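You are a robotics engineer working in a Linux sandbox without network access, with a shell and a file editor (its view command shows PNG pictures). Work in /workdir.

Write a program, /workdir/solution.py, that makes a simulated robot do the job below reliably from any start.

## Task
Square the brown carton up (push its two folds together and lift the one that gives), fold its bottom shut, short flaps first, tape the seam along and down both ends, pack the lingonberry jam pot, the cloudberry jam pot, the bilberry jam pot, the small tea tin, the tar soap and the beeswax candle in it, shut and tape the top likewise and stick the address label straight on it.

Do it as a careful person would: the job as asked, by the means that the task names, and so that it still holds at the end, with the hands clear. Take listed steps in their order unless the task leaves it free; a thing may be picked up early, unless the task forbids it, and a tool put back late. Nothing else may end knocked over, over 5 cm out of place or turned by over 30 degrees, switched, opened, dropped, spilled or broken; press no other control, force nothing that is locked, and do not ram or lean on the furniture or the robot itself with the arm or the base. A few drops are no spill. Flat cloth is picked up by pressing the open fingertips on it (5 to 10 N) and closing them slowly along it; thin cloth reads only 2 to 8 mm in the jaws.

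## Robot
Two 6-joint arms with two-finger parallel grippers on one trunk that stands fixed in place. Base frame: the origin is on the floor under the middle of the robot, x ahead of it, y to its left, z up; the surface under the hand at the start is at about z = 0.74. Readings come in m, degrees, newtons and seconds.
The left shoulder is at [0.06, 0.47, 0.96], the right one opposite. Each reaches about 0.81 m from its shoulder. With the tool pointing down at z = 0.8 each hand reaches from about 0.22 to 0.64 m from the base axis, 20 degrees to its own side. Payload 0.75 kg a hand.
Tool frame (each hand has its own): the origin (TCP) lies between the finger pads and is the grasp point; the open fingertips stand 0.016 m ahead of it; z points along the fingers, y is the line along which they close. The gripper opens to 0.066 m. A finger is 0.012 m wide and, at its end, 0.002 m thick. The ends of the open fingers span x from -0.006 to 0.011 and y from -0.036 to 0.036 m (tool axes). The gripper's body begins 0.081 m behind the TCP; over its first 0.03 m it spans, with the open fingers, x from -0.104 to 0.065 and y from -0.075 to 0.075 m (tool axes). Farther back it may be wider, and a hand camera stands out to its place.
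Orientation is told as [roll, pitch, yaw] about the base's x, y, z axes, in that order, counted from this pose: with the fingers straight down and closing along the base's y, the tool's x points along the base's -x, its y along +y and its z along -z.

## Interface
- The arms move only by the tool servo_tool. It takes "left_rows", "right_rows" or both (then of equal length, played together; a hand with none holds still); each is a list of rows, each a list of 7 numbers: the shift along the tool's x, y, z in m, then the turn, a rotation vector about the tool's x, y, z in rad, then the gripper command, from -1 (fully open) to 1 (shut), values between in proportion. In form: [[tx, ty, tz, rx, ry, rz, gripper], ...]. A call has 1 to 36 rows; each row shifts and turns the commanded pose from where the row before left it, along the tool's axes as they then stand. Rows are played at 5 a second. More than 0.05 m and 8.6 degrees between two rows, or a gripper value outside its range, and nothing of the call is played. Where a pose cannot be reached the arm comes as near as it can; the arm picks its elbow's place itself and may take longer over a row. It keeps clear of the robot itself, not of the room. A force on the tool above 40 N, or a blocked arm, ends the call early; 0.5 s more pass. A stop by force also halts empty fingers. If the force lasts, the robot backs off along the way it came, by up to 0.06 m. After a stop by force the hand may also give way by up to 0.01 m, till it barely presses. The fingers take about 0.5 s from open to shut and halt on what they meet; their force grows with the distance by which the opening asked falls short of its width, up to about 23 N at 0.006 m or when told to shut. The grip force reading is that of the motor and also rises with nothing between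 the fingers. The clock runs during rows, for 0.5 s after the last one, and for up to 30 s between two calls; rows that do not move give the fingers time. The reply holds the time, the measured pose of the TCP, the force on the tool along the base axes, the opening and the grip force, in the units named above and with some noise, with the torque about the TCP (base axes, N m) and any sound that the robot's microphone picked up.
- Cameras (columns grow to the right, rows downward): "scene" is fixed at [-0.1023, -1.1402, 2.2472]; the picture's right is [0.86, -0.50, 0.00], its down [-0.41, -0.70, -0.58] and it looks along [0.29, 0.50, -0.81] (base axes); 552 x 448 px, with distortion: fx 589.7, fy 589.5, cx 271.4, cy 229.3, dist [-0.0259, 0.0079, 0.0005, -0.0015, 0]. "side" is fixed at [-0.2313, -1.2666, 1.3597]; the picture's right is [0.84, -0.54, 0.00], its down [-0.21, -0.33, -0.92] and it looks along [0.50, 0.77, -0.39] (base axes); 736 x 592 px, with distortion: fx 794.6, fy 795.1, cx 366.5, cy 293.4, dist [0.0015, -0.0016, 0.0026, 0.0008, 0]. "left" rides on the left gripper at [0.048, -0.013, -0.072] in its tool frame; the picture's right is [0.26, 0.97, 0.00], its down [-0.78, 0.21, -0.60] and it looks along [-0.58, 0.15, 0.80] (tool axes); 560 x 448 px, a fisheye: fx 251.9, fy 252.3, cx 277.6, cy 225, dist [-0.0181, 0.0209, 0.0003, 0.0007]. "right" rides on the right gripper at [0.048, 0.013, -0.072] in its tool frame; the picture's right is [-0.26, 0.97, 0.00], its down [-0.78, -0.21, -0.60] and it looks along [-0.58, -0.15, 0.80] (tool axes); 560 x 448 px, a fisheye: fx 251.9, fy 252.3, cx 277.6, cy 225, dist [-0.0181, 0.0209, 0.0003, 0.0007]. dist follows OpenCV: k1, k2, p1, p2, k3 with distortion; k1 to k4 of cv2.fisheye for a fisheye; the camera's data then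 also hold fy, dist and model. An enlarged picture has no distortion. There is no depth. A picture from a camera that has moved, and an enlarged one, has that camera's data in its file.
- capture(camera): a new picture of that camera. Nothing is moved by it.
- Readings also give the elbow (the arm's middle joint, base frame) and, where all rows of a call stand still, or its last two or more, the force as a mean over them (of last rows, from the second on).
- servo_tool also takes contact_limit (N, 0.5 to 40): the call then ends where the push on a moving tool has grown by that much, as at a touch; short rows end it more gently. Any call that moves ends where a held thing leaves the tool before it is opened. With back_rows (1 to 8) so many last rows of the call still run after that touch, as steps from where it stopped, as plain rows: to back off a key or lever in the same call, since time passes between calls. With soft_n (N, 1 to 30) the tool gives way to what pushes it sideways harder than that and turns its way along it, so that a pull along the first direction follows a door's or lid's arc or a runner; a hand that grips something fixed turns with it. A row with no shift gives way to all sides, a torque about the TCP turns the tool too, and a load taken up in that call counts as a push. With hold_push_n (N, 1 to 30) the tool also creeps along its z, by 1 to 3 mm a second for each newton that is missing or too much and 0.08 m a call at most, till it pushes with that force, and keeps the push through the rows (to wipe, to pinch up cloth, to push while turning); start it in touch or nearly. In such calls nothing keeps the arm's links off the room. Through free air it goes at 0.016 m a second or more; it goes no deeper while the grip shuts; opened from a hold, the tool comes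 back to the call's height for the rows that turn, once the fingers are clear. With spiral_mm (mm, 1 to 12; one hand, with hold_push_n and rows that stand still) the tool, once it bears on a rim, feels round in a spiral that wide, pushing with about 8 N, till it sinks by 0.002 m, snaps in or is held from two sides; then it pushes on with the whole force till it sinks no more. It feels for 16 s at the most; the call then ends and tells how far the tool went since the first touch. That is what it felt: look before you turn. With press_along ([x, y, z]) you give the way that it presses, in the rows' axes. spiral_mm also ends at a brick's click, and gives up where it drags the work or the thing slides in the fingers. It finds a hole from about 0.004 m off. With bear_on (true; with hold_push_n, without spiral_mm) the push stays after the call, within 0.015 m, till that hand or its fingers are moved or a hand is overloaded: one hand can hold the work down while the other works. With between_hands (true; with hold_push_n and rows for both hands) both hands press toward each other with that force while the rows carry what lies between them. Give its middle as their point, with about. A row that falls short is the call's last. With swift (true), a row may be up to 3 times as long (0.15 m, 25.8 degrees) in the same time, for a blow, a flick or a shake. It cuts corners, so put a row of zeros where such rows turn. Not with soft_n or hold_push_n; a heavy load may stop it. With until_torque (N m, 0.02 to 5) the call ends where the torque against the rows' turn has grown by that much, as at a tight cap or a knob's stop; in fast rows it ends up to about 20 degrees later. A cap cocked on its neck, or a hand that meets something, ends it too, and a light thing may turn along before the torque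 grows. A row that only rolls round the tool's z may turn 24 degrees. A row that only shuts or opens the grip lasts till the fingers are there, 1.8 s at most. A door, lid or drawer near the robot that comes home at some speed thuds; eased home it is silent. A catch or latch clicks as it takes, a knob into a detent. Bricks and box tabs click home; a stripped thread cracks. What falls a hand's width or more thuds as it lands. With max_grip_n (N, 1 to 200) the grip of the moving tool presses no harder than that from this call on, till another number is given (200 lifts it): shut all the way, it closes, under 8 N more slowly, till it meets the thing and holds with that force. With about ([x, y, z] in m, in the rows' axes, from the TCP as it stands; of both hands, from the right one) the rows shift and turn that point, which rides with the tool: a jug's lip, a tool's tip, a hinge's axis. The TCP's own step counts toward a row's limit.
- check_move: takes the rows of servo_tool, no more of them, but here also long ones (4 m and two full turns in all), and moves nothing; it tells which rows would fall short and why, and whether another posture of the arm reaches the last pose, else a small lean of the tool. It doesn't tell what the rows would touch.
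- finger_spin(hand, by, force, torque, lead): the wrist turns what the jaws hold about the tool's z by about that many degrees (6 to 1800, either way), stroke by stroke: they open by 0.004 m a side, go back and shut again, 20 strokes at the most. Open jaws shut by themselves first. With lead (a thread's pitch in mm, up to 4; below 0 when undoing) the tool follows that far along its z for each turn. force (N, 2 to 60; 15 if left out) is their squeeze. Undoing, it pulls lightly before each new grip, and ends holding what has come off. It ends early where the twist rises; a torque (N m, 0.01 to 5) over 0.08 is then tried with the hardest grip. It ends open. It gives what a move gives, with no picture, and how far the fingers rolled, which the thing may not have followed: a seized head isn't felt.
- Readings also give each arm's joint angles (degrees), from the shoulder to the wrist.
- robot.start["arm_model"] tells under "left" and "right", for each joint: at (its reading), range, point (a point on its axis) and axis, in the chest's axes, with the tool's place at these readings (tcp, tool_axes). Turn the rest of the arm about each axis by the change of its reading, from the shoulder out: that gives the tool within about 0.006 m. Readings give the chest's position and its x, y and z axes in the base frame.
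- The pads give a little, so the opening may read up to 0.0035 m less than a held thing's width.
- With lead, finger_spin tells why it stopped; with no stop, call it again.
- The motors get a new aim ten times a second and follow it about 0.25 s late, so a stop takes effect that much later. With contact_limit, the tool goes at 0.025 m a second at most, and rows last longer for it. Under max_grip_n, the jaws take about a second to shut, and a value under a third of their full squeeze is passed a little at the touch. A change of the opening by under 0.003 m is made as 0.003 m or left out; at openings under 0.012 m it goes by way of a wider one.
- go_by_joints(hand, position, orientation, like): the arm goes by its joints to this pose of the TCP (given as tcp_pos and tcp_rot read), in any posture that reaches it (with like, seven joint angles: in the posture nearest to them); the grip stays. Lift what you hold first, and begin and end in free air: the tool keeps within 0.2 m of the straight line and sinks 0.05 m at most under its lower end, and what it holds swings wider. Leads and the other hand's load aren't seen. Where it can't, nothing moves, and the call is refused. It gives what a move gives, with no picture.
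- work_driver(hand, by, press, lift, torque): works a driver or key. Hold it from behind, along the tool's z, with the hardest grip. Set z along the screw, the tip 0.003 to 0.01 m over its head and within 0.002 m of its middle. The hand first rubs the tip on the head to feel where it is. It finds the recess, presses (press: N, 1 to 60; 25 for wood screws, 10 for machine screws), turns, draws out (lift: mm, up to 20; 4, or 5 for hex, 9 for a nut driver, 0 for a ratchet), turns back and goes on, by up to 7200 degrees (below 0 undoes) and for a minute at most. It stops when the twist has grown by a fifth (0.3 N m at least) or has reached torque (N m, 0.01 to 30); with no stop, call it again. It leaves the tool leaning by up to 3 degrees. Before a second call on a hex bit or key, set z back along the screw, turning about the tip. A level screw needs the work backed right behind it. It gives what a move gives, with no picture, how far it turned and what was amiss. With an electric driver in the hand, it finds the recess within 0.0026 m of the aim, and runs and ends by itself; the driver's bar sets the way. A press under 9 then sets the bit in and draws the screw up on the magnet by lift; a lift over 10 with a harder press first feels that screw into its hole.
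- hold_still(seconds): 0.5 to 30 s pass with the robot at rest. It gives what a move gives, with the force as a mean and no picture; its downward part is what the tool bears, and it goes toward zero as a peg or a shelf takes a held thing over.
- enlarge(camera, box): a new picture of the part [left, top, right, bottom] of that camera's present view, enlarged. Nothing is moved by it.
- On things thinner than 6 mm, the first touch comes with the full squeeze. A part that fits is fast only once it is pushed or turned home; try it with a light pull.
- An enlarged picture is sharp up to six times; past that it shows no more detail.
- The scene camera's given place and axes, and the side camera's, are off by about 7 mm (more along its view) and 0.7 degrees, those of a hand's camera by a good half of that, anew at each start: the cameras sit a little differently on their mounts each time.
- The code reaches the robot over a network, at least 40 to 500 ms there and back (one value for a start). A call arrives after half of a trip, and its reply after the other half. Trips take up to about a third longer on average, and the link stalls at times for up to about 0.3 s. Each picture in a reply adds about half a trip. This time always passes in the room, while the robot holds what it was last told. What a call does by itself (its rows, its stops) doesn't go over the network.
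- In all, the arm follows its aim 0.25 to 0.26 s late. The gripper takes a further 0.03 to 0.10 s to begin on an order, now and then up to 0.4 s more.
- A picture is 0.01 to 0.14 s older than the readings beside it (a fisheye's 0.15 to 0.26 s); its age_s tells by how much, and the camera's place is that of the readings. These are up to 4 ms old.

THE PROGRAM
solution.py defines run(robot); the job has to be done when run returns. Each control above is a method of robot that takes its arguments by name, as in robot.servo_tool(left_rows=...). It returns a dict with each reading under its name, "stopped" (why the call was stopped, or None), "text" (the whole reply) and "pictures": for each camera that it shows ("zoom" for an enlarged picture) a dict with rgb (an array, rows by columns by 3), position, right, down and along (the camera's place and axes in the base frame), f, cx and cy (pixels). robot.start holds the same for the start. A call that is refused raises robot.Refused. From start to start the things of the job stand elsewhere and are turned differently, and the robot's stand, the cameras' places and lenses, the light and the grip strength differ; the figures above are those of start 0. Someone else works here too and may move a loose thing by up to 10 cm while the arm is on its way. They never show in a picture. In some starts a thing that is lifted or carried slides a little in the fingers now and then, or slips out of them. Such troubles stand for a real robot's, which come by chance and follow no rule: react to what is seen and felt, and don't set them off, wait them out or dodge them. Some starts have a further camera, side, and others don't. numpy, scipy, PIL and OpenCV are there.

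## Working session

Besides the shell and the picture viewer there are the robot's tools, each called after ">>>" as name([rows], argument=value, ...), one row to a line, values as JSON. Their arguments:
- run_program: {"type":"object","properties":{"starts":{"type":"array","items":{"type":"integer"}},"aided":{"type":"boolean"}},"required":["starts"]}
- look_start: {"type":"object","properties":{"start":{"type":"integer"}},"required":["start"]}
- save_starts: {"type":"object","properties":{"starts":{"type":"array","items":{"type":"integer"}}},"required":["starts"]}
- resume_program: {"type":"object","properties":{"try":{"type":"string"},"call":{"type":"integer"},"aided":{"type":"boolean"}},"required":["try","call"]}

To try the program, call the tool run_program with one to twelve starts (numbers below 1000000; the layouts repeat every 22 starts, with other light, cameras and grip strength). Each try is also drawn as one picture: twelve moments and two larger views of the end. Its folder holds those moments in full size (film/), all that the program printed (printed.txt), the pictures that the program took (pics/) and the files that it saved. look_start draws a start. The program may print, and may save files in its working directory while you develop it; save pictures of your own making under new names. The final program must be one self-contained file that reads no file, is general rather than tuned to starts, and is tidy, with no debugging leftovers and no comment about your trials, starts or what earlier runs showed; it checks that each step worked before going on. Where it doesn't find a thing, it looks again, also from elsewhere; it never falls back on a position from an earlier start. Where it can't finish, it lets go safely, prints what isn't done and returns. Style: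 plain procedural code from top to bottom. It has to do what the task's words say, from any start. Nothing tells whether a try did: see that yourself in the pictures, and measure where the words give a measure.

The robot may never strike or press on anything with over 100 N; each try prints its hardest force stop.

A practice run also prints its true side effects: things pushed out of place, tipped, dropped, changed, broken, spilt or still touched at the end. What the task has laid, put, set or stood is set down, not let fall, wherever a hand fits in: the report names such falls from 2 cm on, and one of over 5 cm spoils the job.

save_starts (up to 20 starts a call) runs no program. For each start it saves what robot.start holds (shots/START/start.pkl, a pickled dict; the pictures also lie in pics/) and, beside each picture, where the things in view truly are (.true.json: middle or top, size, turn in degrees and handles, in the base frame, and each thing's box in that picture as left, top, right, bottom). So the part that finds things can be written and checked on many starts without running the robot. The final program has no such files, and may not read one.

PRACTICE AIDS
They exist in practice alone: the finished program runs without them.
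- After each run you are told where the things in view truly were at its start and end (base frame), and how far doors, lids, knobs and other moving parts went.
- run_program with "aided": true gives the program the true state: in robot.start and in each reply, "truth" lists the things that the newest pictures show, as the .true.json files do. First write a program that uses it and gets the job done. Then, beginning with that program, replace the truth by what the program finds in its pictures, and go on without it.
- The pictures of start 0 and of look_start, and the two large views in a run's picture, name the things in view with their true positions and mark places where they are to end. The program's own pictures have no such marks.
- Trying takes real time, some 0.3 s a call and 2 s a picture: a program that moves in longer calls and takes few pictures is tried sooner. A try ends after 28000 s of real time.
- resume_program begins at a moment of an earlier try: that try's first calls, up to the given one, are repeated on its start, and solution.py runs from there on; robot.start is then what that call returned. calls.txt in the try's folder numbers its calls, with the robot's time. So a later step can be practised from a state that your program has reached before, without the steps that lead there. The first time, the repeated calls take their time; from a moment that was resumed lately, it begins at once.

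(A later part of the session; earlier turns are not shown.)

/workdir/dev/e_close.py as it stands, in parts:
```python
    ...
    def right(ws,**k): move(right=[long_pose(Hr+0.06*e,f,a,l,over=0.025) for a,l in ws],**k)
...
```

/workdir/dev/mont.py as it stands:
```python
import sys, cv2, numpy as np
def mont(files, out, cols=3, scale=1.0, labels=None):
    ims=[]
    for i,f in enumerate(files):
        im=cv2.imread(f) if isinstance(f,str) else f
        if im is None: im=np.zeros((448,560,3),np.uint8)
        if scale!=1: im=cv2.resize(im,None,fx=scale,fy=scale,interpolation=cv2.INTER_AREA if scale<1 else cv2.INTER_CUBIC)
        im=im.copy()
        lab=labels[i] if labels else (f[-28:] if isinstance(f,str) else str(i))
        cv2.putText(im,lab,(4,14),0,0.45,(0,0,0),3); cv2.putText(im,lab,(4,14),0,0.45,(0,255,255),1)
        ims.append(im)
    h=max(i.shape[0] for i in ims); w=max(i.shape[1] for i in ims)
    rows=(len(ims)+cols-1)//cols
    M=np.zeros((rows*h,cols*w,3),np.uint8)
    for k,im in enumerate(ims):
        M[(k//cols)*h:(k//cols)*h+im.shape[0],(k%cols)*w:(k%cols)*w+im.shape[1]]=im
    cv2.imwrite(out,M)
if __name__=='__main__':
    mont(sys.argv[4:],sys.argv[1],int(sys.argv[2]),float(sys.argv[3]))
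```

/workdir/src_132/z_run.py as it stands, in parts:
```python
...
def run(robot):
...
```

>>> run_program(starts=[165,166,167,168,169,170,171,172,173,174,175])

```text
start 165: the program ran to its end; ended at 1576 s after 815 calls; force stops 0; side effects: none; picture: runs/132_start165/film.png
truly, at the start (base frame, m): brown carton middle [0.463, -0.125, 0.742], turned -96.0 degrees; lingonberry jam pot middle [0.582, 0.04, 0.771], turned -177.0 degrees; brown carton inside top [0.422, -0.121, 0.818], turned -96.0 degrees; cloudberry jam pot middle [0.36, 0.078, 0.771], turned 178.0 degrees; bilberry jam pot middle [0.352, 0.171, 0.771], turned 70.0 degrees; small tea tin middle [0.45, 0.185, 0.774], turned -1.0 degrees; tar soap middle [0.494, 0.282, 0.753], turned -86.0 degrees; beeswax candle middle [0.452, 0.042, 0.769], turned -46.0 degrees; address label middle [0.626, 0.159, 0.815], turned -93.0 degrees; brown carton left bottom flap middle [0.384, -0.087, 0.748], turned to 0.0 degrees (shut 90.0, open 0.0); brown carton front bottom flap middle [0.377, -0.117, 0.742], turned to 0.0 degrees (shut 90.0, open 0.0); brown carton left wall middle [0.466, -0.095, 0.748], turned to 2.0 degrees (shut 90.0, open 0.0); brown carton back bottom flap middle [0.363, -0.266, 0.751], turned to 0.0 degrees (shut 90.0, open 0.0); brown carton right bottom flap middle [0.364, -0.296, 0.744], turned to -0.0 degrees (shut 90.0, open 0.0); brown carton back wall middle [0.449, -0.274, 0.751], turned to 178.0 degrees (shut 90.0, open 0.0); brown carton left top flap middle [0.548, -0.103, 0.748], turned to 0.0 degrees (shut 90.0, open 0.0)
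truly, at the end (base frame, m): brown carton middle [0.381, -0.026, 0.79], turned -6.0 degrees; lingonberry jam pot middle [0.438, -0.14, 0.779], turned 32.0 degrees; brown carton inside top [0.373, -0.102, 0.748], turned -6.0 degrees; cloudberry jam pot middle [0.301, -0.129, 0.779], turned 50.0 degrees; bilberry jam pot middle [0.453, -0.076, 0.779], turned 97.0 degrees; small tea tin middle [0.304, -0.066, 0.781], turned 129.0 degrees; tar soap middle [0.378, -0.069, 0.756], turned -95.0 degrees; beeswax candle middle [0.372, -0.131, 0.772], turned -2.0 degrees; address label middle [0.393, -0.102, 0.84], turned -95.0 degrees; red tape gun middle [0.51, -0.527, 0.769], turned -14.0 degrees; brown carton back wall middle [0.372, -0.179, 0.79], turned to 92.5 degrees (shut 90.0, open 0.0); brown carton back top flap middle [0.376, -0.141, 0.838], turned to 90.3 degrees (shut 90.0, open 0.0); brown carton right top flap middle [0.445, -0.111, 0.834], turned to 90.0 degrees (shut 90.0, open 0.0); label feeder middle [0.652, 0.157, 0.777], turned -93.0 degrees; brown carton left top flap middle [0.308, -0.094, 0.834], turned to 90.0 degrees (shut 90.0, open 0.0); brown carton front top flap middle [0.377, -0.064, 0.838], turned to 90.2 degrees (shut 90.0, open 0.0)
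truly, parts that move: brown carton left bottom flap turns from 90 (shut) to 0 (open) degrees: 0 at the start, -0.1 to 104.4 on the way, 89.7 at the end; brown carton front bottom flap turns from 90 (shut) to 0 (open) degrees: 0 at the start, -2.4 to 90.3 on the way, 90 at the end; brown carton left wall turns from 90 (shut) to 0 (open) degrees: 2 at the start, 2 to 99.8 on the way, 87.5 at the end; brown carton back bottom flap turns from 90 (shut) to 0 (open) degrees: 0 at the start, -5.2 to 90.3 on the way, 90 at the end; brown carton right bottom flap turns from 90 (shut) to 0 (open) degrees: -0 at the start, -2.3 to 108 on the way, 89.7 at the end; brown carton back wall turns from 90 (shut) to 0 (open) degrees: 178 at the start, 45 to 178 on the way, 92.5 at the end; brown carton left top flap turns from 90 (shut) to 0 (open) degrees: 0 at the start, 0 to 107.2 on the way, 90 at the end; brown carton right wall turns from 90 (shut) to 0 (open) degrees: 2 at the start, 2 to 135 on the way, 87.5 at the end
The box is packed, taped and labelled.

start 166: the program ran to its end; ended at 1489 s after 817 calls; force stops 0; side effects: none; picture: runs/132_start166/film.png
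truly, at the start (base frame, m): brown carton middle [0.496, -0.14, 0.742], turned -109.0 degrees; lingonberry jam pot middle [0.539, 0.046, 0.771], turned 123.0 degrees; brown carton inside top [0.457, -0.126, 0.818], turned -109.0 degrees; cloudberry jam pot middle [0.525, 0.289, 0.771], turned 69.0 degrees; bilberry jam pot middle [0.454, 0.052, 0.771], turned -130.0 degrees; small tea tin middle [0.648, 0.261, 0.774], turned -132.0 degrees; tar soap middle [0.534, 0.144, 0.753], turned 32.0 degrees; beeswax candle middle [0.381, 0.239, 0.769], turned 56.0 degrees; address label middle [0.655, 0.13, 0.815], turned -90.0 degrees; brown carton back bottom flap middle [0.366, -0.253, 0.751], turned to 0.0 degrees (shut 90.0, open 0.0); brown carton front bottom flap middle [0.415, -0.112, 0.742], turned to 0.0 degrees (shut 90.0, open 0.0); brown carton left bottom flap middle [0.428, -0.084, 0.748], turned to 0.0 degrees (shut 90.0, open 0.0); brown carton right bottom flap middle [0.359, -0.283, 0.744], turned to -0.0 degrees (shut 90.0, open 0.0); brown carton back wall middle [0.447, -0.282, 0.751], turned to 178.0 degrees (shut 90.0, open 0.0); brown carton left wall middle [0.506, -0.111, 0.748], turned to 2.0 degrees (shut 90.0, open 0.0); brown carton right wall middle [0.437, -0.31, 0.744], turned to 2.0 degrees (shut 90.0, open 0.0)
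truly, at the end (base frame, m): brown carton middle [0.396, -0.023, 0.79], turned -6.0 degrees; lingonberry jam pot middle [0.447, -0.139, 0.779], turned -18.0 degrees; brown carton inside top [0.388, -0.099, 0.748], turned -6.0 degrees; cloudberry jam pot middle [0.313, -0.128, 0.779], turned -101.0 degrees; bilberry jam pot middle [0.458, -0.076, 0.779], turned 30.0 degrees; small tea tin middle [0.317, -0.058, 0.781], turned -93.0 degrees; tar soap middle [0.391, -0.065, 0.756], turned 83.0 degrees; beeswax candle middle [0.38, -0.147, 0.772], turned -33.0 degrees; address label middle [0.401, -0.099, 0.84], turned -96.0 degrees; red tape gun middle [0.541, -0.555, 0.769], turned 35.0 degrees; brown carton back wall middle [0.386, -0.176, 0.79], turned to 92.5 degrees (shut 90.0, open 0.0); brown carton back top flap middle [0.39, -0.138, 0.838], turned to 90.3 degrees (shut 90.0, open 0.0); brown carton right top flap middle [0.459, -0.108, 0.834], turned to 90.0 degrees (shut 90.0, open 0.0); brown carton front top flap middle [0.392, -0.061, 0.838], turned to 90.2 degrees (shut 90.0, open 0.0); brown carton left top flap middle [0.323, -0.091, 0.834], turned to 90.0 degrees (shut 90.0, open 0.0)
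truly, parts that move: brown carton back bottom flap turns from 90 (shut) to 0 (open) degrees: 0 at the start, -7.5 to 90.3 on the way, 90 at the end; brown carton front bottom flap turns from 90 (shut) to 0 (open) degrees: 0 at the start, -1.1 to 90.3 on the way, 90 at the end; brown carton left bottom flap turns from 90 (shut) to 0 (open) degrees: 0 at the start, 0 to 104.1 on the way, 89.7 at the end; brown carton right bottom flap turns from 90 (shut) to 0 (open) degrees: -0 at the start, -0 to 111.1 on the way, 89.7 at the end; brown carton back wall turns from 90 (shut) to 0 (open) degrees: 178 at the start, 45 to 178 on the way, 92.5 at the end; brown carton left wall turns from 90 (shut) to 0 (open) degrees: 2 at the start, 2 to 99.4 on the way, 87.5 at the end; brown carton right wall turns from 90 (shut) to 0 (open) degrees: 2 at the start, 2 to 135 on the way, 87.5 at the end; brown carton right top flap turns from 90 (shut) to 0 (open) degrees: -0 at the start, -0 to 102.2 on the way, 90 at the end
The box is packed, taped and labelled.

start 167: the program ran to its end; ended at 1681 s after 810 calls; force stops 0; side effects: none; picture: runs/132_start167/film.png
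truly, at the start (base frame, m): lingonberry jam pot middle [0.498, -0.055, 0.771], turned 158.0 degrees; brown carton inside top [0.408, -0.375, 0.818], turned -90.0 degrees; cloudberry jam pot middle [0.388, 0.056, 0.771], turned -103.0 degrees; bilberry jam pot middle [0.495, 0.042, 0.771], turned -72.0 degrees; small tea tin middle [0.546, -0.231, 0.774], turned -142.0 degrees; tar soap middle [0.39, -0.226, 0.753], turned 114.0 degrees; beeswax candle middle [0.315, 0.055, 0.769], turned 166.0 degrees; address label middle [0.605, -0.12, 0.815], turned -90.0 degrees; brown carton front bottom flap middle [0.364, -0.375, 0.742], turned to 0.0 degrees (shut 90.0, open 0.0); brown carton left bottom flap middle [0.367, -0.345, 0.748], turned to 0.0 degrees (shut 90.0, open 0.0); brown carton back bottom flap middle [0.363, -0.525, 0.751], turned to 0.0 degrees (shut 90.0, open 0.0); brown carton left wall middle [0.45, -0.345, 0.748], turned to 2.0 degrees (shut 90.0, open 0.0); brown carton back wall middle [0.45, -0.525, 0.751], turned to 178.0 degrees (shut 90.0, open 0.0); brown carton right bottom flap middle [0.367, -0.555, 0.744], turned to -0.0 degrees (shut 90.0, open 0.0); brown carton right wall middle [0.45, -0.555, 0.744], turned to 2.0 degrees (shut 90.0, open 0.0); brown carton left top flap middle [0.532, -0.345, 0.748], turned to 0.0 degrees (shut 90.0, open 0.0)
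truly, at the end (base frame, m): brown carton middle [0.372, -0.186, 0.79], turned 1.0 degrees; lingonberry jam pot middle [0.439, -0.3, 0.779], turned 63.0 degrees; brown carton inside top [0.373, -0.263, 0.748], turned 1.0 degrees; cloudberry jam pot middle [0.303, -0.3, 0.779], turned -121.0 degrees; bilberry jam pot middle [0.447, -0.233, 0.779], turned -47.0 degrees; small tea tin middle [0.295, -0.232, 0.781], turned -169.0 degrees; tar soap middle [0.376, -0.233, 0.756], turned -90.0 degrees; beeswax candle middle [0.375, -0.299, 0.772], turned 77.0 degrees; address label middle [0.386, -0.265, 0.84], turned -89.0 degrees; brown carton back top flap middle [0.38, -0.302, 0.838], turned to 90.3 degrees (shut 90.0, open 0.0); brown carton back wall middle [0.38, -0.34, 0.79], turned to 92.5 degrees (shut 90.0, open 0.0); brown carton left top flap middle [0.307, -0.262, 0.834], turned to 90.0 degrees (shut 90.0, open 0.0); brown carton right top flap middle [0.445, -0.264, 0.834], turned to 90.0 degrees (shut 90.0, open 0.0); brown carton front top flap middle [0.372, -0.225, 0.838], turned to 90.2 degrees (shut 90.0, open 0.0); brown carton left wall middle [0.269, -0.265, 0.79], turned to 87.5 degrees (shut 90.0, open 0.0); brown carton back bottom flap middle [0.38, -0.302, 0.742], turned to 90.0 degrees (shut 90.0, open 0.0)
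truly, parts that move: brown carton front bottom flap turns from 90 (shut) to 0 (open) degrees: 0 at the start, 0 to 90.3 on the way, 90 at the end; brown carton left bottom flap turns from 90 (shut) to 0 (open) degrees: 0 at the start, 0 to 109.6 on the way, 89.7 at the end; brown carton back bottom flap turns from 90 (shut) to 0 (open) degrees: 0 at the start, -5.8 to 90.3 on the way, 90 at the end; brown carton left wall turns from 90 (shut) to 0 (open) degrees: 2 at the start, 2 to 102.6 on the way, 87.5 at the end; brown carton back wall turns from 90 (shut) to 0 (open) degrees: 178 at the start, 45 to 178 on the way, 92.5 at the end; brown carton right bottom flap turns from 90 (shut) to 0 (open) degrees: -0 at the start, -0 to 112.8 on the way, 89.7 at the end; brown carton right wall turns from 90 (shut) to 0 (open) degrees: 2 at the start, 2 to 135 on the way, 87.5 at the end; brown carton left top flap turns from 90 (shut) to 0 (open) degrees: 0 at the start, 0 to 107.5 on the way, 90 at the end
The box is packed, taped and labelled.

start 168: the program ran to its end; ended at 1470 s after 804 calls; force stops 1, the hardest at 40 N; side effects: none; picture: runs/132_start168/film.png
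truly, at the start (base frame, m): brown carton middle [0.493, -0.179, 0.742], turned -90.0 degrees; lingonberry jam pot middle [0.463, 0.011, 0.771], turned -120.0 degrees; brown carton inside top [0.45, -0.179, 0.818], turned -90.0 degrees; cloudberry jam pot middle [0.335, 0.018, 0.771], turned -67.0 degrees; bilberry jam pot middle [0.496, 0.105, 0.771], turned -87.0 degrees; small tea tin middle [0.567, -0.004, 0.774], turned 1.0 degrees; tar soap middle [0.554, 0.266, 0.753], turned -61.0 degrees; beeswax candle middle [0.388, 0.128, 0.769], turned 46.0 degrees; address label middle [0.616, 0.113, 0.815], turned -100.0 degrees; brown carton front bottom flap middle [0.406, -0.178, 0.742], turned to 0.0 degrees (shut 90.0, open 0.0); brown carton back bottom flap middle [0.405, -0.328, 0.751], turned to 0.0 degrees (shut 90.0, open 0.0); brown carton left bottom flap middle [0.41, -0.148, 0.748], turned to 0.0 degrees (shut 90.0, open 0.0); brown carton back wall middle [0.492, -0.329, 0.751], turned to 178.0 degrees (shut 90.0, open 0.0); brown carton right bottom flap middle [0.409, -0.358, 0.744], turned to -0.0 degrees (shut 90.0, open 0.0); brown carton left wall middle [0.493, -0.149, 0.748], turned to 2.0 degrees (shut 90.0, open 0.0); brown carton right wall middle [0.491, -0.359, 0.744], turned to 2.0 degrees (shut 90.0, open 0.0)
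truly, at the end (base frame, m): brown carton middle [0.385, -0.034, 0.79], turned -6.0 degrees; lingonberry jam pot middle [0.434, -0.156, 0.779], turned -141.0 degrees; cloudberry jam pot middle [0.301, -0.134, 0.779], turned -31.0 degrees; bilberry jam pot middle [0.44, -0.088, 0.779], turned -18.0 degrees; small tea tin middle [0.302, -0.072, 0.781], turned -111.0 degrees; tar soap middle [0.374, -0.081, 0.756], turned -96.0 degrees; beeswax candle middle [0.368, -0.147, 0.772], turned -7.0 degrees; address label middle [0.396, -0.11, 0.84], turned -97.0 degrees; red tape gun middle [0.514, -0.581, 0.769], turned 17.0 degrees; brown carton back top flap middle [0.378, -0.149, 0.838], turned to 90.3 degrees (shut 90.0, open 0.0); brown carton back wall middle [0.374, -0.187, 0.79], turned to 92.5 degrees (shut 90.0, open 0.0); brown carton right top flap middle [0.447, -0.12, 0.834], turned to 89.9 degrees (shut 90.0, open 0.0); brown carton left top flap middle [0.311, -0.102, 0.834], turned to 89.9 degrees (shut 90.0, open 0.0); brown carton front top flap middle [0.38, -0.072, 0.838], turned to 90.2 degrees (shut 90.0, open 0.0)
truly, parts that move: brown carton front bottom flap turns from 90 (shut) to 0 (open) degrees: 0 at the start, -1.1 to 90.3 on the way, 90 at the end; brown carton back bottom flap turns from 90 (shut) to 0 (open) degrees: 0 at the start, -5.7 to 90.3 on the way, 90 at the end; brown carton left bottom flap turns from 90 (shut) to 0 (open) degrees: 0 at the start, 0 to 104.5 on the way, 89.7 at the end; brown carton back wall turns from 90 (shut) to 0 (open) degrees: 178 at the start, 45 to 178 on the way, 92.5 at the end; brown carton right bottom flap turns from 90 (shut) to 0 (open) degrees: -0 at the start, -0.1 to 110.1 on the way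, 89.7 at the end; brown carton left wall turns from 90 (shut) to 0 (open) degrees: 2 at the start, 2 to 97.8 on the way, 87.5 at the end; brown carton right wall turns from 90 (shut) to 0 (open) degrees: 2 at the start, 2 to 135 on the way, 87.5 at the end; brown carton right top flap turns from 90 (shut) to 0 (open) degrees: -0 at the start, -0.1 to 101.3 on the way, 89.9 at the end
The box is packed, taped and labelled.

start 169: the program ran to its end; ended at 1624 s after 862 calls; force stops 0; side effects: none; picture: runs/132_start169/film.png
truly, at the start (base frame, m): brown carton middle [0.46, -0.398, 0.742], turned -76.0 degrees; lingonberry jam pot middle [0.336, 0.102, 0.771], turned -24.0 degrees; brown carton inside top [0.42, -0.408, 0.818], turned -76.0 degrees; cloudberry jam pot middle [0.353, -0.197, 0.771], turned 112.0 degrees; bilberry jam pot middle [0.471, -0.103, 0.771], turned 125.0 degrees; small tea tin middle [0.298, -0.278, 0.774], turned 174.0 degrees; tar soap middle [0.531, 0.018, 0.753], turned -58.0 degrees; beeswax candle middle [0.339, -0.004, 0.769], turned -132.0 degrees; address label middle [0.65, -0.12, 0.815], turned -102.0 degrees; brown carton left bottom flap middle [0.373, -0.388, 0.748], turned to 0.0 degrees (shut 90.0, open 0.0); brown carton front bottom flap middle [0.377, -0.418, 0.742], turned to 0.0 degrees (shut 90.0, open 0.0); brown carton left wall middle [0.453, -0.369, 0.748], turned to 2.0 degrees (shut 90.0, open 0.0); brown carton left top flap middle [0.533, -0.349, 0.748], turned to 0.0 degrees (shut 90.0, open 0.0); brown carton back bottom flap middle [0.412, -0.564, 0.751], turned to 0.0 degrees (shut 90.0, open 0.0); label feeder middle [0.675, -0.126, 0.777], turned -102.0 degrees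; brown carton front top flap middle [0.544, -0.378, 0.742], turned to 0.0 degrees (shut 90.0, open 0.0)
truly, at the end (base frame, m): brown carton middle [0.369, -0.188, 0.79], turned 1.0 degrees; lingonberry jam pot middle [0.437, -0.301, 0.779], turned -84.0 degrees; brown carton inside top [0.37, -0.265, 0.748], turned 1.0 degrees; cloudberry jam pot middle [0.301, -0.297, 0.779], turned -25.0 degrees; bilberry jam pot middle [0.436, -0.236, 0.779], turned -133.0 degrees; small tea tin middle [0.292, -0.232, 0.781], turned 68.0 degrees; tar soap middle [0.367, -0.234, 0.756], turned -90.0 degrees; beeswax candle middle [0.372, -0.297, 0.772], turned -117.0 degrees; address label middle [0.383, -0.265, 0.84], turned -89.0 degrees; brown carton back top flap middle [0.377, -0.303, 0.838], turned to 90.3 degrees (shut 90.0, open 0.0); brown carton back wall middle [0.378, -0.341, 0.79], turned to 92.5 degrees (shut 90.0, open 0.0); brown carton left top flap middle [0.305, -0.264, 0.834], turned to 90.0 degrees (shut 90.0, open 0.0); brown carton right top flap middle [0.442, -0.265, 0.834], turned to 90.0 degrees (shut 90.0, open 0.0); brown carton front top flap middle [0.37, -0.226, 0.838], turned to 90.3 degrees (shut 90.0, open 0.0); brown carton left wall middle [0.267, -0.266, 0.79], turned to 87.5 degrees (shut 90.0, open 0.0); brown carton back bottom flap middle [0.377, -0.303, 0.742], turned to 90.0 degrees (shut 90.0, open 0.0)
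truly, parts that move: brown carton left bottom flap turns from 90 (shut) to 0 (open) degrees: 0 at the start, 0 to 104.5 on the way, 89.7 at the end; brown carton front bottom flap turns from 90 (shut) to 0 (open) degrees: 0 at the start, -0.8 to 90.3 on the way, 90 at the end; brown carton left wall turns from 90 (shut) to 0 (open) degrees: 2 at the start, 2 to 99.8 on the way, 87.5 at the end; brown carton left top flap turns from 90 (shut) to 0 (open) degrees: 0 at the start, 0 to 108.6 on the way, 90 at the end; brown carton back bottom flap turns from 90 (shut) to 0 (open) degrees: 0 at the start, -5.2 to 90.3 on the way, 90 at the end; brown carton front top flap turns from 90 (shut) to 0 (open) degrees: 0 at the start, -7.6 to 90.3 on the way, 90.3 at the end; brown carton right bottom flap turns from 90 (shut) to 0 (open) degrees: -0 at the start, -0 to 109 on the way, 89.7 at the end; brown carton back wall turns from 90 (shut) to 0 (open) degrees: 178 at the start, 45 to 178 on the way, 92.5 at the end
The box is packed, taped and labelled.

start 170: the program ran to its end; ended at 1522 s after 810 calls; force stops 1, the hardest at 40 N; side effects: none; picture: runs/132_start170/film.png
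truly, at the start (base frame, m): brown carton middle [0.506, -0.279, 0.742], turned -82.0 degrees; lingonberry jam pot middle [0.635, -0.071, 0.771], turned -163.0 degrees; brown carton inside top [0.464, -0.285, 0.818], turned -82.0 degrees; cloudberry jam pot middle [0.554, 0.18, 0.771], turned -22.0 degrees; bilberry jam pot middle [0.41, 0.236, 0.771], turned 92.0 degrees; small tea tin middle [0.388, -0.095, 0.774], turned -105.0 degrees; tar soap middle [0.426, 0.106, 0.753], turned 177.0 degrees; beeswax candle middle [0.508, 0.078, 0.769], turned 49.0 degrees; address label middle [0.626, 0.045, 0.815], turned -81.0 degrees; brown carton left bottom flap middle [0.42, -0.26, 0.748], turned to 0.0 degrees (shut 90.0, open 0.0); brown carton front bottom flap middle [0.42, -0.291, 0.742], turned to 0.0 degrees (shut 90.0, open 0.0); brown carton left wall middle [0.501, -0.249, 0.748], turned to 2.0 degrees (shut 90.0, open 0.0); brown carton left top flap middle [0.583, -0.238, 0.748], turned to 0.0 degrees (shut 90.0, open 0.0); brown carton back bottom flap middle [0.441, -0.439, 0.751], turned to 0.0 degrees (shut 90.0, open 0.0); brown carton front top flap middle [0.591, -0.267, 0.742], turned to 0.0 degrees (shut 90.0, open 0.0); brown carton back wall middle [0.526, -0.427, 0.751], turned to 178.0 degrees (shut 90.0, open 0.0)
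truly, at the end (base frame, m): brown carton middle [0.405, -0.023, 0.79], turned -6.0 degrees; lingonberry jam pot middle [0.452, -0.139, 0.779], turned 38.0 degrees; brown carton inside top [0.397, -0.099, 0.748], turned -6.0 degrees; cloudberry jam pot middle [0.316, -0.131, 0.779], turned 165.0 degrees; bilberry jam pot middle [0.461, -0.073, 0.779], turned -171.0 degrees; small tea tin middle [0.318, -0.059, 0.781], turned 21.0 degrees; tar soap middle [0.395, -0.064, 0.756], turned 85.0 degrees; beeswax candle middle [0.386, -0.136, 0.772], turned 72.0 degrees; address label middle [0.402, -0.102, 0.84], turned -96.0 degrees; brown carton back wall middle [0.383, -0.175, 0.79], turned to 87.6 degrees (shut 90.0, open 0.0); brown carton back top flap middle [0.386, -0.137, 0.838], turned to 90.3 degrees (shut 90.0, open 0.0); red tape gun middle [0.581, -0.633, 0.769], turned 5.0 degrees; brown carton left top flap middle [0.325, -0.093, 0.834], turned to 90.0 degrees (shut 90.0, open 0.0); brown carton right top flap middle [0.462, -0.104, 0.834], turned to 90.0 degrees (shut 90.0, open 0.0); brown carton front top flap middle [0.401, -0.061, 0.838], turned to 90.3 degrees (shut 90.0, open 0.0)
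truly, parts that move: brown carton left bottom flap turns from 90 (shut) to 0 (open) degrees: 0 at the start, 0 to 103.8 on the way, 89.7 at the end; brown carton front bottom flap turns from 90 (shut) to 0 (open) degrees: 0 at the start, -2.9 to 90.3 on the way, 90 at the end; brown carton left wall turns from 90 (shut) to 0 (open) degrees: 2 at the start, 2 to 98.6 on the way, 92.4 at the end; brown carton left top flap turns from 90 (shut) to 0 (open) degrees: 0 at the start, 0 to 108.8 on the way, 90 at the end; brown carton back bottom flap turns from 90 (shut) to 0 (open) degrees: 0 at the start, -4.8 to 90.3 on the way, 90 at the end; brown carton front top flap turns from 90 (shut) to 0 (open) degrees: 0 at the start, -7.5 to 90.3 on the way, 90.3 at the end; brown carton back wall turns from 90 (shut) to 0 (open) degrees: 178 at the start, 48.4 to 178 on the way, 87.6 at the end; brown carton right bottom flap turns from 90 (shut) to 0 (open) degrees: -0 at the start, -0 to 108.3 on the way, 89.7 at the end
The box is packed, taped and labelled.

start 171: the program ran to its end; ended at 674 s after 364 calls; force stops 0; side effects: none; picture: runs/132_start171/film.png
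truly, at the start (base frame, m): brown carton middle [0.408, -0.238, 0.742], turned -103.0 degrees; lingonberry jam pot middle [0.369, -0.001, 0.771], turned 155.0 degrees; brown carton inside top [0.367, -0.228, 0.818], turned -103.0 degrees; cloudberry jam pot middle [0.551, -0.059, 0.771], turned 153.0 degrees; bilberry jam pot middle [0.425, 0.15, 0.771], turned 55.0 degrees; small tea tin middle [0.273, 0.005, 0.774], turned -134.0 degrees; tar soap middle [0.459, 0.043, 0.753], turned 137.0 degrees; beeswax candle middle [0.427, 0.239, 0.769], turned -97.0 degrees; address label middle [0.565, 0.067, 0.815], turned -75.0 degrees; brown carton back wall middle [0.373, -0.383, 0.751], turned to 178.0 degrees (shut 90.0, open 0.0); brown carton back top flap middle [0.457, -0.403, 0.751], turned to 0.0 degrees (shut 90.0, open 0.0); brown carton left wall middle [0.414, -0.208, 0.748], turned to 2.0 degrees (shut 90.0, open 0.0); brown carton front top flap middle [0.492, -0.257, 0.742], turned to 0.0 degrees (shut 90.0, open 0.0); brown carton left top flap middle [0.495, -0.227, 0.748], turned to 0.0 degrees (shut 90.0, open 0.0); brown carton right wall middle [0.366, -0.413, 0.744], turned to 2.0 degrees (shut 90.0, open 0.0); brown carton right top flap middle [0.447, -0.432, 0.744], turned to -0.0 degrees (shut 90.0, open 0.0)
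truly, at the end (base frame, m): brown carton middle [0.371, -0.054, 0.864], turned 175.0 degrees; lingonberry jam pot middle [0.335, -0.738, 0.771], turned 140.0 degrees; brown carton inside top [0.364, -0.13, 0.906], turned 175.0 degrees; cloudberry jam pot middle [0.629, -0.545, 0.771], turned 153.0 degrees; bilberry jam pot middle [0.596, -0.379, 0.771], turned 55.0 degrees; small tea tin middle [0.578, -0.478, 0.774], turned -163.0 degrees; tar soap middle [0.543, 0.222, 0.753], turned 133.0 degrees; beeswax candle middle [0.427, 0.239, 0.769], turned -97.0 degrees; address label middle [0.565, 0.067, 0.815], turned -75.0 degrees; brown carton back wall middle [0.351, -0.206, 0.864], turned to 92.6 degrees (shut 90.0, open 0.0); brown carton back bottom flap middle [0.354, -0.168, 0.912], turned to 90.3 degrees (shut 90.0, open 0.0); red tape gun middle [0.505, -0.664, 0.789], turned 123.0 degrees; brown carton left bottom flap middle [0.429, -0.135, 0.908], turned to 90.0 degrees (shut 90.0, open 0.0); brown carton right bottom flap middle [0.292, -0.125, 0.908], turned to 90.0 degrees (shut 90.0, open 0.0); brown carton back top flap middle [0.351, -0.202, 0.778], turned to 5.8 degrees (shut 90.0, open 0.0); brown carton left wall middle [0.467, -0.14, 0.864], turned to 87.4 degrees (shut 90.0, open 0.0)
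truly, parts that move: brown carton back wall turns from 90 (shut) to 0 (open) degrees: 178 at the start, 45 to 178 on the way, 92.6 at the end; brown carton back top flap turns from 90 (shut) to 0 (open) degrees: 0 at the start, -3.1 to 5.8 on the way, 5.8 at the end; brown carton left wall turns from 90 (shut) to 0 (open) degrees: 2 at the start, 2 to 100.4 on the way, 87.4 at the end; brown carton front top flap turns from 90 (shut) to 0 (open) degrees: 0 at the start, -4.1 to 0.8 on the way, -4.1 at the end; brown carton left top flap turns from 90 (shut) to 0 (open) degrees: 0 at the start, 0 to 0.8 on the way, 0.8 at the end; brown carton right wall turns from 90 (shut) to 0 (open) degrees: 2 at the start, 2 to 135 on the way, 87.4 at the end; brown carton right top flap turns from 90 (shut) to 0 (open) degrees: -0 at the start, -0 to -0 on the way, -0 at the end; brown carton right bottom flap turns from 90 (shut) to 0 (open) degrees: -0 at the start, -0 to 110.1 on the way, 90 at the end
Stopped: the tape gun has slipped out of sight. Not done: taping its bottom, turning it over, packing it, folding its top shut, taping its top, labelling it.

start 172: the program ran to its end; ended at 1514 s after 780 calls; force stops 1, the hardest at 40 N; side effects: none; picture: runs/132_start172/film.png
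truly, at the start (base frame, m): lingonberry jam pot middle [0.42, 0.288, 0.771], turned 4.0 degrees; brown carton inside top [0.458, -0.125, 0.818], turned -90.0 degrees; cloudberry jam pot middle [0.563, 0.017, 0.771], turned -25.0 degrees; bilberry jam pot middle [0.456, 0.163, 0.771], turned 16.0 degrees; small tea tin middle [0.453, 0.034, 0.774], turned 106.0 degrees; tar soap middle [0.547, 0.107, 0.753], turned 64.0 degrees; beeswax candle middle [0.331, 0.109, 0.769], turned 136.0 degrees; address label middle [0.655, 0.13, 0.815], turned -90.0 degrees; brown carton left bottom flap middle [0.418, -0.095, 0.748], turned to 0.0 degrees (shut 90.0, open 0.0); brown carton front bottom flap middle [0.414, -0.125, 0.742], turned to 0.0 degrees (shut 90.0, open 0.0); brown carton back bottom flap middle [0.414, -0.275, 0.751], turned to 0.0 degrees (shut 90.0, open 0.0); brown carton right bottom flap middle [0.417, -0.305, 0.744], turned to -0.0 degrees (shut 90.0, open 0.0); brown carton left wall middle [0.5, -0.095, 0.748], turned to 2.0 degrees (shut 90.0, open 0.0); brown carton back wall middle [0.5, -0.275, 0.751], turned to 178.0 degrees (shut 90.0, open 0.0); brown carton right wall middle [0.5, -0.305, 0.744], turned to 2.0 degrees (shut 90.0, open 0.0); brown carton left top flap middle [0.582, -0.095, 0.748], turned to 0.0 degrees (shut 90.0, open 0.0)
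truly, at the end (base frame, m): lingonberry jam pot middle [0.453, -0.131, 0.779], turned 148.0 degrees; brown carton inside top [0.392, -0.093, 0.748], turned -5.0 degrees; cloudberry jam pot middle [0.319, -0.121, 0.779], turned 15.0 degrees; bilberry jam pot middle [0.46, -0.067, 0.779], turned 71.0 degrees; small tea tin middle [0.317, -0.055, 0.781], turned -138.0 degrees; tar soap middle [0.391, -0.061, 0.756], turned 85.0 degrees; beeswax candle middle [0.389, -0.126, 0.772], turned 130.0 degrees; address label middle [0.411, -0.093, 0.84], turned -95.0 degrees; red tape gun middle [0.527, -0.541, 0.769], turned 14.0 degrees; brown carton back wall middle [0.391, -0.17, 0.79], turned to 92.4 degrees (shut 90.0, open 0.0); brown carton back top flap middle [0.395, -0.132, 0.838], turned to 90.3 degrees (shut 90.0, open 0.0); brown carton front top flap middle [0.395, -0.055, 0.838], turned to 90.2 degrees (shut 90.0, open 0.0); brown carton right top flap middle [0.463, -0.101, 0.834], turned to 90.0 degrees (shut 90.0, open 0.0); brown carton left top flap middle [0.327, -0.086, 0.834], turned to 90.0 degrees (shut 90.0, open 0.0)
truly, parts that move: brown carton left bottom flap turns from 90 (shut) to 0 (open) degrees: 0 at the start, 0 to 104 on the way, 89.7 at the end; brown carton front bottom flap turns from 90 (shut) to 0 (open) degrees: 0 at the start, -1.8 to 90.3 on the way, 90 at the end; brown carton back bottom flap turns from 90 (shut) to 0 (open) degrees: 0 at the start, -7.9 to 90.3 on the way, 90 at the end; brown carton right bottom flap turns from 90 (shut) to 0 (open) degrees: -0 at the start, -0.1 to 108.4 on the way, 89.7 at the end; brown carton left wall turns from 90 (shut) to 0 (open) degrees: 2 at the start, 2 to 97.9 on the way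, 87.6 at the end; brown carton back wall turns from 90 (shut) to 0 (open) degrees: 178 at the start, 46.4 to 178 on the way, 92.4 at the end; brown carton right wall turns from 90 (shut) to 0 (open) degrees: 2 at the start, 2 to 133.6 on the way, 87.6 at the end; brown carton left top flap turns from 90 (shut) to 0 (open) degrees: 0 at the start, 0 to 108.5 on the way, 90 at the end
The box is packed, taped and labelled.

start 173: the program ran to its end; ended at 1547 s after 783 calls; force stops 0; side effects: none; picture: runs/132_start173/film.png
truly, at the start (base frame, m): brown carton middle [0.529, -0.319, 0.742], turned -105.0 degrees; lingonberry jam pot middle [0.477, -0.13, 0.771], turned -88.0 degrees; brown carton inside top [0.489, -0.308, 0.818], turned -105.0 degrees; cloudberry jam pot middle [0.302, 0.094, 0.771], turned -23.0 degrees; bilberry jam pot middle [0.36, -0.067, 0.771], turned -125.0 degrees; small tea tin middle [0.446, 0.027, 0.774], turned 123.0 degrees; tar soap middle [0.271, -0.003, 0.753], turned 175.0 degrees; beeswax candle middle [0.581, 0.095, 0.769], turned 163.0 degrees; address label middle [0.573, -0.021, 0.815], turned -95.0 degrees; brown carton front bottom flap middle [0.446, -0.296, 0.742], turned to 0.0 degrees (shut 90.0, open 0.0); brown carton left bottom flap middle [0.458, -0.268, 0.748], turned to 0.0 degrees (shut 90.0, open 0.0); brown carton back bottom flap middle [0.407, -0.441, 0.751], turned to 0.0 degrees (shut 90.0, open 0.0); brown carton right bottom flap middle [0.403, -0.471, 0.744], turned to -0.0 degrees (shut 90.0, open 0.0); brown carton left wall middle [0.537, -0.29, 0.748], turned to 2.0 degrees (shut 90.0, open 0.0); brown carton back wall middle [0.49, -0.464, 0.751], turned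 to 178.0 degrees (shut 90.0, open 0.0); brown carton right wall middle [0.482, -0.493, 0.744], turned to 2.0 degrees (shut 90.0, open 0.0)
truly, at the end (base frame, m): brown carton middle [0.379, -0.029, 0.79], turned -5.0 degrees; lingonberry jam pot middle [0.439, -0.145, 0.779], turned 131.0 degrees; brown carton inside top [0.372, -0.105, 0.748], turned -5.0 degrees; cloudberry jam pot middle [0.302, -0.128, 0.779], turned 40.0 degrees; bilberry jam pot middle [0.452, -0.079, 0.779], turned -50.0 degrees; small tea tin middle [0.302, -0.065, 0.781], turned -49.0 degrees; tar soap middle [0.376, -0.075, 0.756], turned -96.0 degrees; beeswax candle middle [0.368, -0.141, 0.772], turned 24.0 degrees; address label middle [0.379, -0.106, 0.84], turned -96.0 degrees; brown carton back wall middle [0.372, -0.182, 0.79], turned to 92.6 degrees (shut 90.0, open 0.0); brown carton back top flap middle [0.375, -0.144, 0.838], turned to 90.3 degrees (shut 90.0, open 0.0); red tape gun middle [0.481, -0.708, 0.769], turned 13.0 degrees; brown carton right top flap middle [0.444, -0.113, 0.834], turned to 90.0 degrees (shut 90.0, open 0.0); brown carton left top flap middle [0.307, -0.098, 0.834], turned to 90.0 degrees (shut 90.0, open 0.0); brown carton front top flap middle [0.376, -0.067, 0.838], turned to 90.2 degrees (shut 90.0, open 0.0)
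truly, parts that move: brown carton front bottom flap turns from 90 (shut) to 0 (open) degrees: 0 at the start, -1.5 to 90.3 on the way, 90 at the end; brown carton left bottom flap turns from 90 (shut) to 0 (open) degrees: 0 at the start, 0 to 106.3 on the way, 89.7 at the end; brown carton back bottom flap turns from 90 (shut) to 0 (open) degrees: 0 at the start, -4.3 to 90.3 on the way, 90 at the end; brown carton right bottom flap turns from 90 (shut) to 0 (open) degrees: -0 at the start, -0 to 109.4 on the way, 89.7 at the end; brown carton left wall turns from 90 (shut) to 0 (open) degrees: 2 at the start, 2 to 100.3 on the way, 87.5 at the end; brown carton back wall turns from 90 (shut) to 0 (open) degrees: 178 at the start, 45 to 178 on the way, 92.6 at the end; brown carton right wall turns from 90 (shut) to 0 (open) degrees: 2 at the start, 2 to 135 on the way, 87.5 at the end; brown carton back top flap turns from 90 (shut) to 0 (open) degrees: 0 at the start, -9.7 to 90.3 on the way, 90.3 at the end
The box is packed, taped and labelled.

start 174: the program ran to its end; ended at 1569 s after 824 calls; force stops 0; side effects: none; picture: runs/132_start174/film.png
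truly, at the start (base frame, m): brown carton middle [0.413, -0.228, 0.742], turned -119.0 degrees; lingonberry jam pot middle [0.332, 0.113, 0.771], turned 7.0 degrees; brown carton inside top [0.377, -0.208, 0.818], turned -119.0 degrees; cloudberry jam pot middle [0.425, 0.057, 0.771], turned -114.0 degrees; bilberry jam pot middle [0.546, 0.125, 0.771], turned 156.0 degrees; small tea tin middle [0.304, 0.026, 0.774], turned -72.0 degrees; tar soap middle [0.426, 0.151, 0.753], turned 68.0 degrees; beeswax candle middle [0.438, -0.053, 0.769], turned -155.0 degrees; address label middle [0.558, -0.015, 0.815], turned -73.0 degrees; brown carton left bottom flap middle [0.356, -0.162, 0.748], turned to 0.0 degrees (shut 90.0, open 0.0); brown carton front bottom flap middle [0.338, -0.186, 0.742], turned to 0.0 degrees (shut 90.0, open 0.0); brown carton left wall middle [0.428, -0.202, 0.748], turned to 2.0 degrees (shut 90.0, open 0.0); brown carton left top flap middle [0.5, -0.242, 0.748], turned to 0.0 degrees (shut 90.0, open 0.0); brown carton back bottom flap middle [0.265, -0.317, 0.751], turned to 0.0 degrees (shut 90.0, open 0.0); brown carton back wall middle [0.34, -0.359, 0.751], turned to 178.0 degrees (shut 90.0, open 0.0); brown carton front top flap middle [0.489, -0.27, 0.742], turned to 0.0 degrees (shut 90.0, open 0.0)
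truly, at the end (base frame, m): brown carton middle [0.36, -0.187, 0.79], turned 2.0 degrees; lingonberry jam pot middle [0.432, -0.297, 0.779], turned -153.0 degrees; brown carton inside top [0.362, -0.264, 0.748], turned 2.0 degrees; cloudberry jam pot middle [0.294, -0.302, 0.779], turned -146.0 degrees; bilberry jam pot middle [0.428, -0.231, 0.779], turned -154.0 degrees; small tea tin middle [0.283, -0.233, 0.781], turned -176.0 degrees; tar soap middle [0.357, -0.232, 0.756], turned 91.0 degrees; beeswax candle middle [0.364, -0.303, 0.772], turned 20.0 degrees; address label middle [0.373, -0.265, 0.84], turned -88.0 degrees; brown carton back top flap middle [0.37, -0.302, 0.838], turned to 90.1 degrees (shut 90.0, open 0.0); brown carton back wall middle [0.371, -0.34, 0.79], turned to 92.5 degrees (shut 90.0, open 0.0); brown carton left top flap middle [0.297, -0.264, 0.834], turned to 89.8 degrees (shut 90.0, open 0.0); brown carton right top flap middle [0.434, -0.263, 0.834], turned to 89.8 degrees (shut 90.0, open 0.0); brown carton front top flap middle [0.361, -0.225, 0.838], turned to 89.9 degrees (shut 90.0, open 0.0); brown carton left wall middle [0.259, -0.267, 0.79], turned to 87.5 degrees (shut 90.0, open 0.0); red tape gun middle [0.483, -0.638, 0.769], turned 34.0 degrees
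truly, parts that move: brown carton left bottom flap turns from 90 (shut) to 0 (open) degrees: 0 at the start, 0 to 106.5 on the way, 89.7 at the end; brown carton front bottom flap turns from 90 (shut) to 0 (open) degrees: 0 at the start, -1.2 to 90.3 on the way, 90 at the end; brown carton left wall turns from 90 (shut) to 0 (open) degrees: 2 at the start, 2 to 100.8 on the way, 87.5 at the end; brown carton left top flap turns from 90 (shut) to 0 (open) degrees: 0 at the start, 0 to 108.7 on the way, 89.8 at the end; brown carton back bottom flap turns from 90 (shut) to 0 (open) degrees: 0 at the start, -6.4 to 90.3 on the way, 90 at the end; brown carton back wall turns from 90 (shut) to 0 (open) degrees: 178 at the start, 45 to 178 on the way, 92.5 at the end; brown carton front top flap turns from 90 (shut) to 0 (open) degrees: 0 at the start, -8.5 to 90.3 on the way, 89.9 at the end; brown carton right top flap turns from 90 (shut) to 0 (open) degrees: -0 at the start, -0.1 to 103.1 on the way, 89.8 at the end
The box is packed, taped and labelled.

start 175: the program ran to its end; ended at 1528 s after 845 calls; force stops 0; side effects: none; picture: runs/132_start175/film.png
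truly, at the start (base frame, m): brown carton middle [0.453, -0.323, 0.742], turned -95.0 degrees; lingonberry jam pot middle [0.545, -0.153, 0.771], turned -154.0 degrees; brown carton inside top [0.411, -0.319, 0.818], turned -95.0 degrees; cloudberry jam pot middle [0.313, -0.023, 0.771], turned 111.0 degrees; bilberry jam pot middle [0.513, 0.088, 0.771], turned -77.0 degrees; small tea tin middle [0.339, 0.143, 0.774], turned 101.0 degrees; tar soap middle [0.44, -0.042, 0.753], turned 4.0 degrees; beeswax candle middle [0.473, -0.118, 0.769], turned 84.0 degrees; address label middle [0.588, -0.028, 0.815], turned -88.0 degrees; brown carton left bottom flap middle [0.374, -0.286, 0.748], turned to 0.0 degrees (shut 90.0, open 0.0); brown carton front bottom flap middle [0.367, -0.315, 0.742], turned to 0.0 degrees (shut 90.0, open 0.0); brown carton left wall middle [0.456, -0.293, 0.748], turned to 2.0 degrees (shut 90.0, open 0.0); brown carton back bottom flap middle [0.354, -0.465, 0.751], turned to 0.0 degrees (shut 90.0, open 0.0); brown carton left top flap middle [0.538, -0.3, 0.748], turned to 0.0 degrees (shut 90.0, open 0.0); brown carton back wall middle [0.44, -0.472, 0.751], turned to 178.0 degrees (shut 90.0, open 0.0); brown carton right bottom flap middle [0.356, -0.495, 0.744], turned to -0.0 degrees (shut 90.0, open 0.0)
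truly, at the end (base frame, m): brown carton middle [0.368, -0.187, 0.79], turned 0.0 degrees; lingonberry jam pot middle [0.434, -0.297, 0.779], turned 170.0 degrees; brown carton inside top [0.368, -0.264, 0.748], turned 0.0 degrees; cloudberry jam pot middle [0.294, -0.295, 0.779], turned -8.0 degrees; bilberry jam pot middle [0.44, -0.229, 0.779], turned 9.0 degrees; small tea tin middle [0.293, -0.23, 0.781], turned -46.0 degrees; tar soap middle [0.371, -0.231, 0.756], turned 91.0 degrees; beeswax candle middle [0.366, -0.299, 0.772], turned -80.0 degrees; address label middle [0.385, -0.261, 0.84], turned -89.0 degrees; brown carton back top flap middle [0.375, -0.302, 0.838], turned to 90.3 degrees (shut 90.0, open 0.0); brown carton back wall middle [0.375, -0.34, 0.79], turned to 92.5 degrees (shut 90.0, open 0.0); brown carton left top flap middle [0.303, -0.263, 0.834], turned to 89.9 degrees (shut 90.0, open 0.0); brown carton right top flap middle [0.44, -0.265, 0.834], turned to 89.9 degrees (shut 90.0, open 0.0); brown carton front top flap middle [0.368, -0.225, 0.838], turned to 89.8 degrees (shut 90.0, open 0.0); brown carton left wall middle [0.265, -0.264, 0.79], turned to 87.5 degrees (shut 90.0, open 0.0); brown carton back bottom flap middle [0.375, -0.302, 0.742], turned to 90.0 degrees (shut 90.0, open 0.0)
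truly, parts that move: brown carton left bottom flap turns from 90 (shut) to 0 (open) degrees: 0 at the start, 0 to 105.8 on the way, 89.7 at the end; brown carton front bottom flap turns from 90 (shut) to 0 (open) degrees: 0 at the start, -2 to 90.3 on the way, 90 at the end; brown carton left wall turns from 90 (shut) to 0 (open) degrees: 2 at the start, 2 to 100 on the way, 87.5 at the end; brown carton back bottom flap turns from 90 (shut) to 0 (open) degrees: 0 at the start, -5.7 to 90.3 on the way, 90 at the end; brown carton left top flap turns from 90 (shut) to 0 (open) degrees: 0 at the start, 0 to 107.7 on the way, 89.9 at the end; brown carton back wall turns from 90 (shut) to 0 (open) degrees: 178 at the start, 45 to 178 on the way, 92.5 at the end; brown carton right bottom flap turns from 90 (shut) to 0 (open) degrees: -0 at the start, -0 to 109.8 on the way, 89.7 at the end; brown carton right wall turns from 90 (shut) to 0 (open) degrees: 2 at the start, 2 to 135 on the way, 87.5 at the end
The box is packed, taped and labelled.
```

```bash
cd /workdir; tail -16 runs/132_start171/calls.txt | tr '\n' ';'; python3 - <<'E'
import glob,subprocess
p=sorted(glob.glob(f'runs/132_start171/pics/*right.png'), key=lambda p:int(p.split('/')[-1].split('_')[0]))[-5:]
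subprocess.run(['python3','dev/mont.py','/tmp/m.png','3','1.0']+p+[sorted(glob.glob('runs/132_start171/film/*'))[-1]])
E
```

```text
349 635.4 s servo_tool;350 638.2 s servo_tool;351 639.9 s servo_tool;352 641.7 s servo_tool;353 644.1 s servo_tool;354 651.7 s servo_tool;355 653.0 s servo_tool;356 654.9 s go_by_joints;357 655.0 s capture;358 657.3 s go_by_joints;359 657.4 s capture;360 660.7 s go_by_joints;361 660.8 s capture;362 669.6 s servo_tool;363 671.9 s go_by_joints;364 673.7 s go_by_joints;
```

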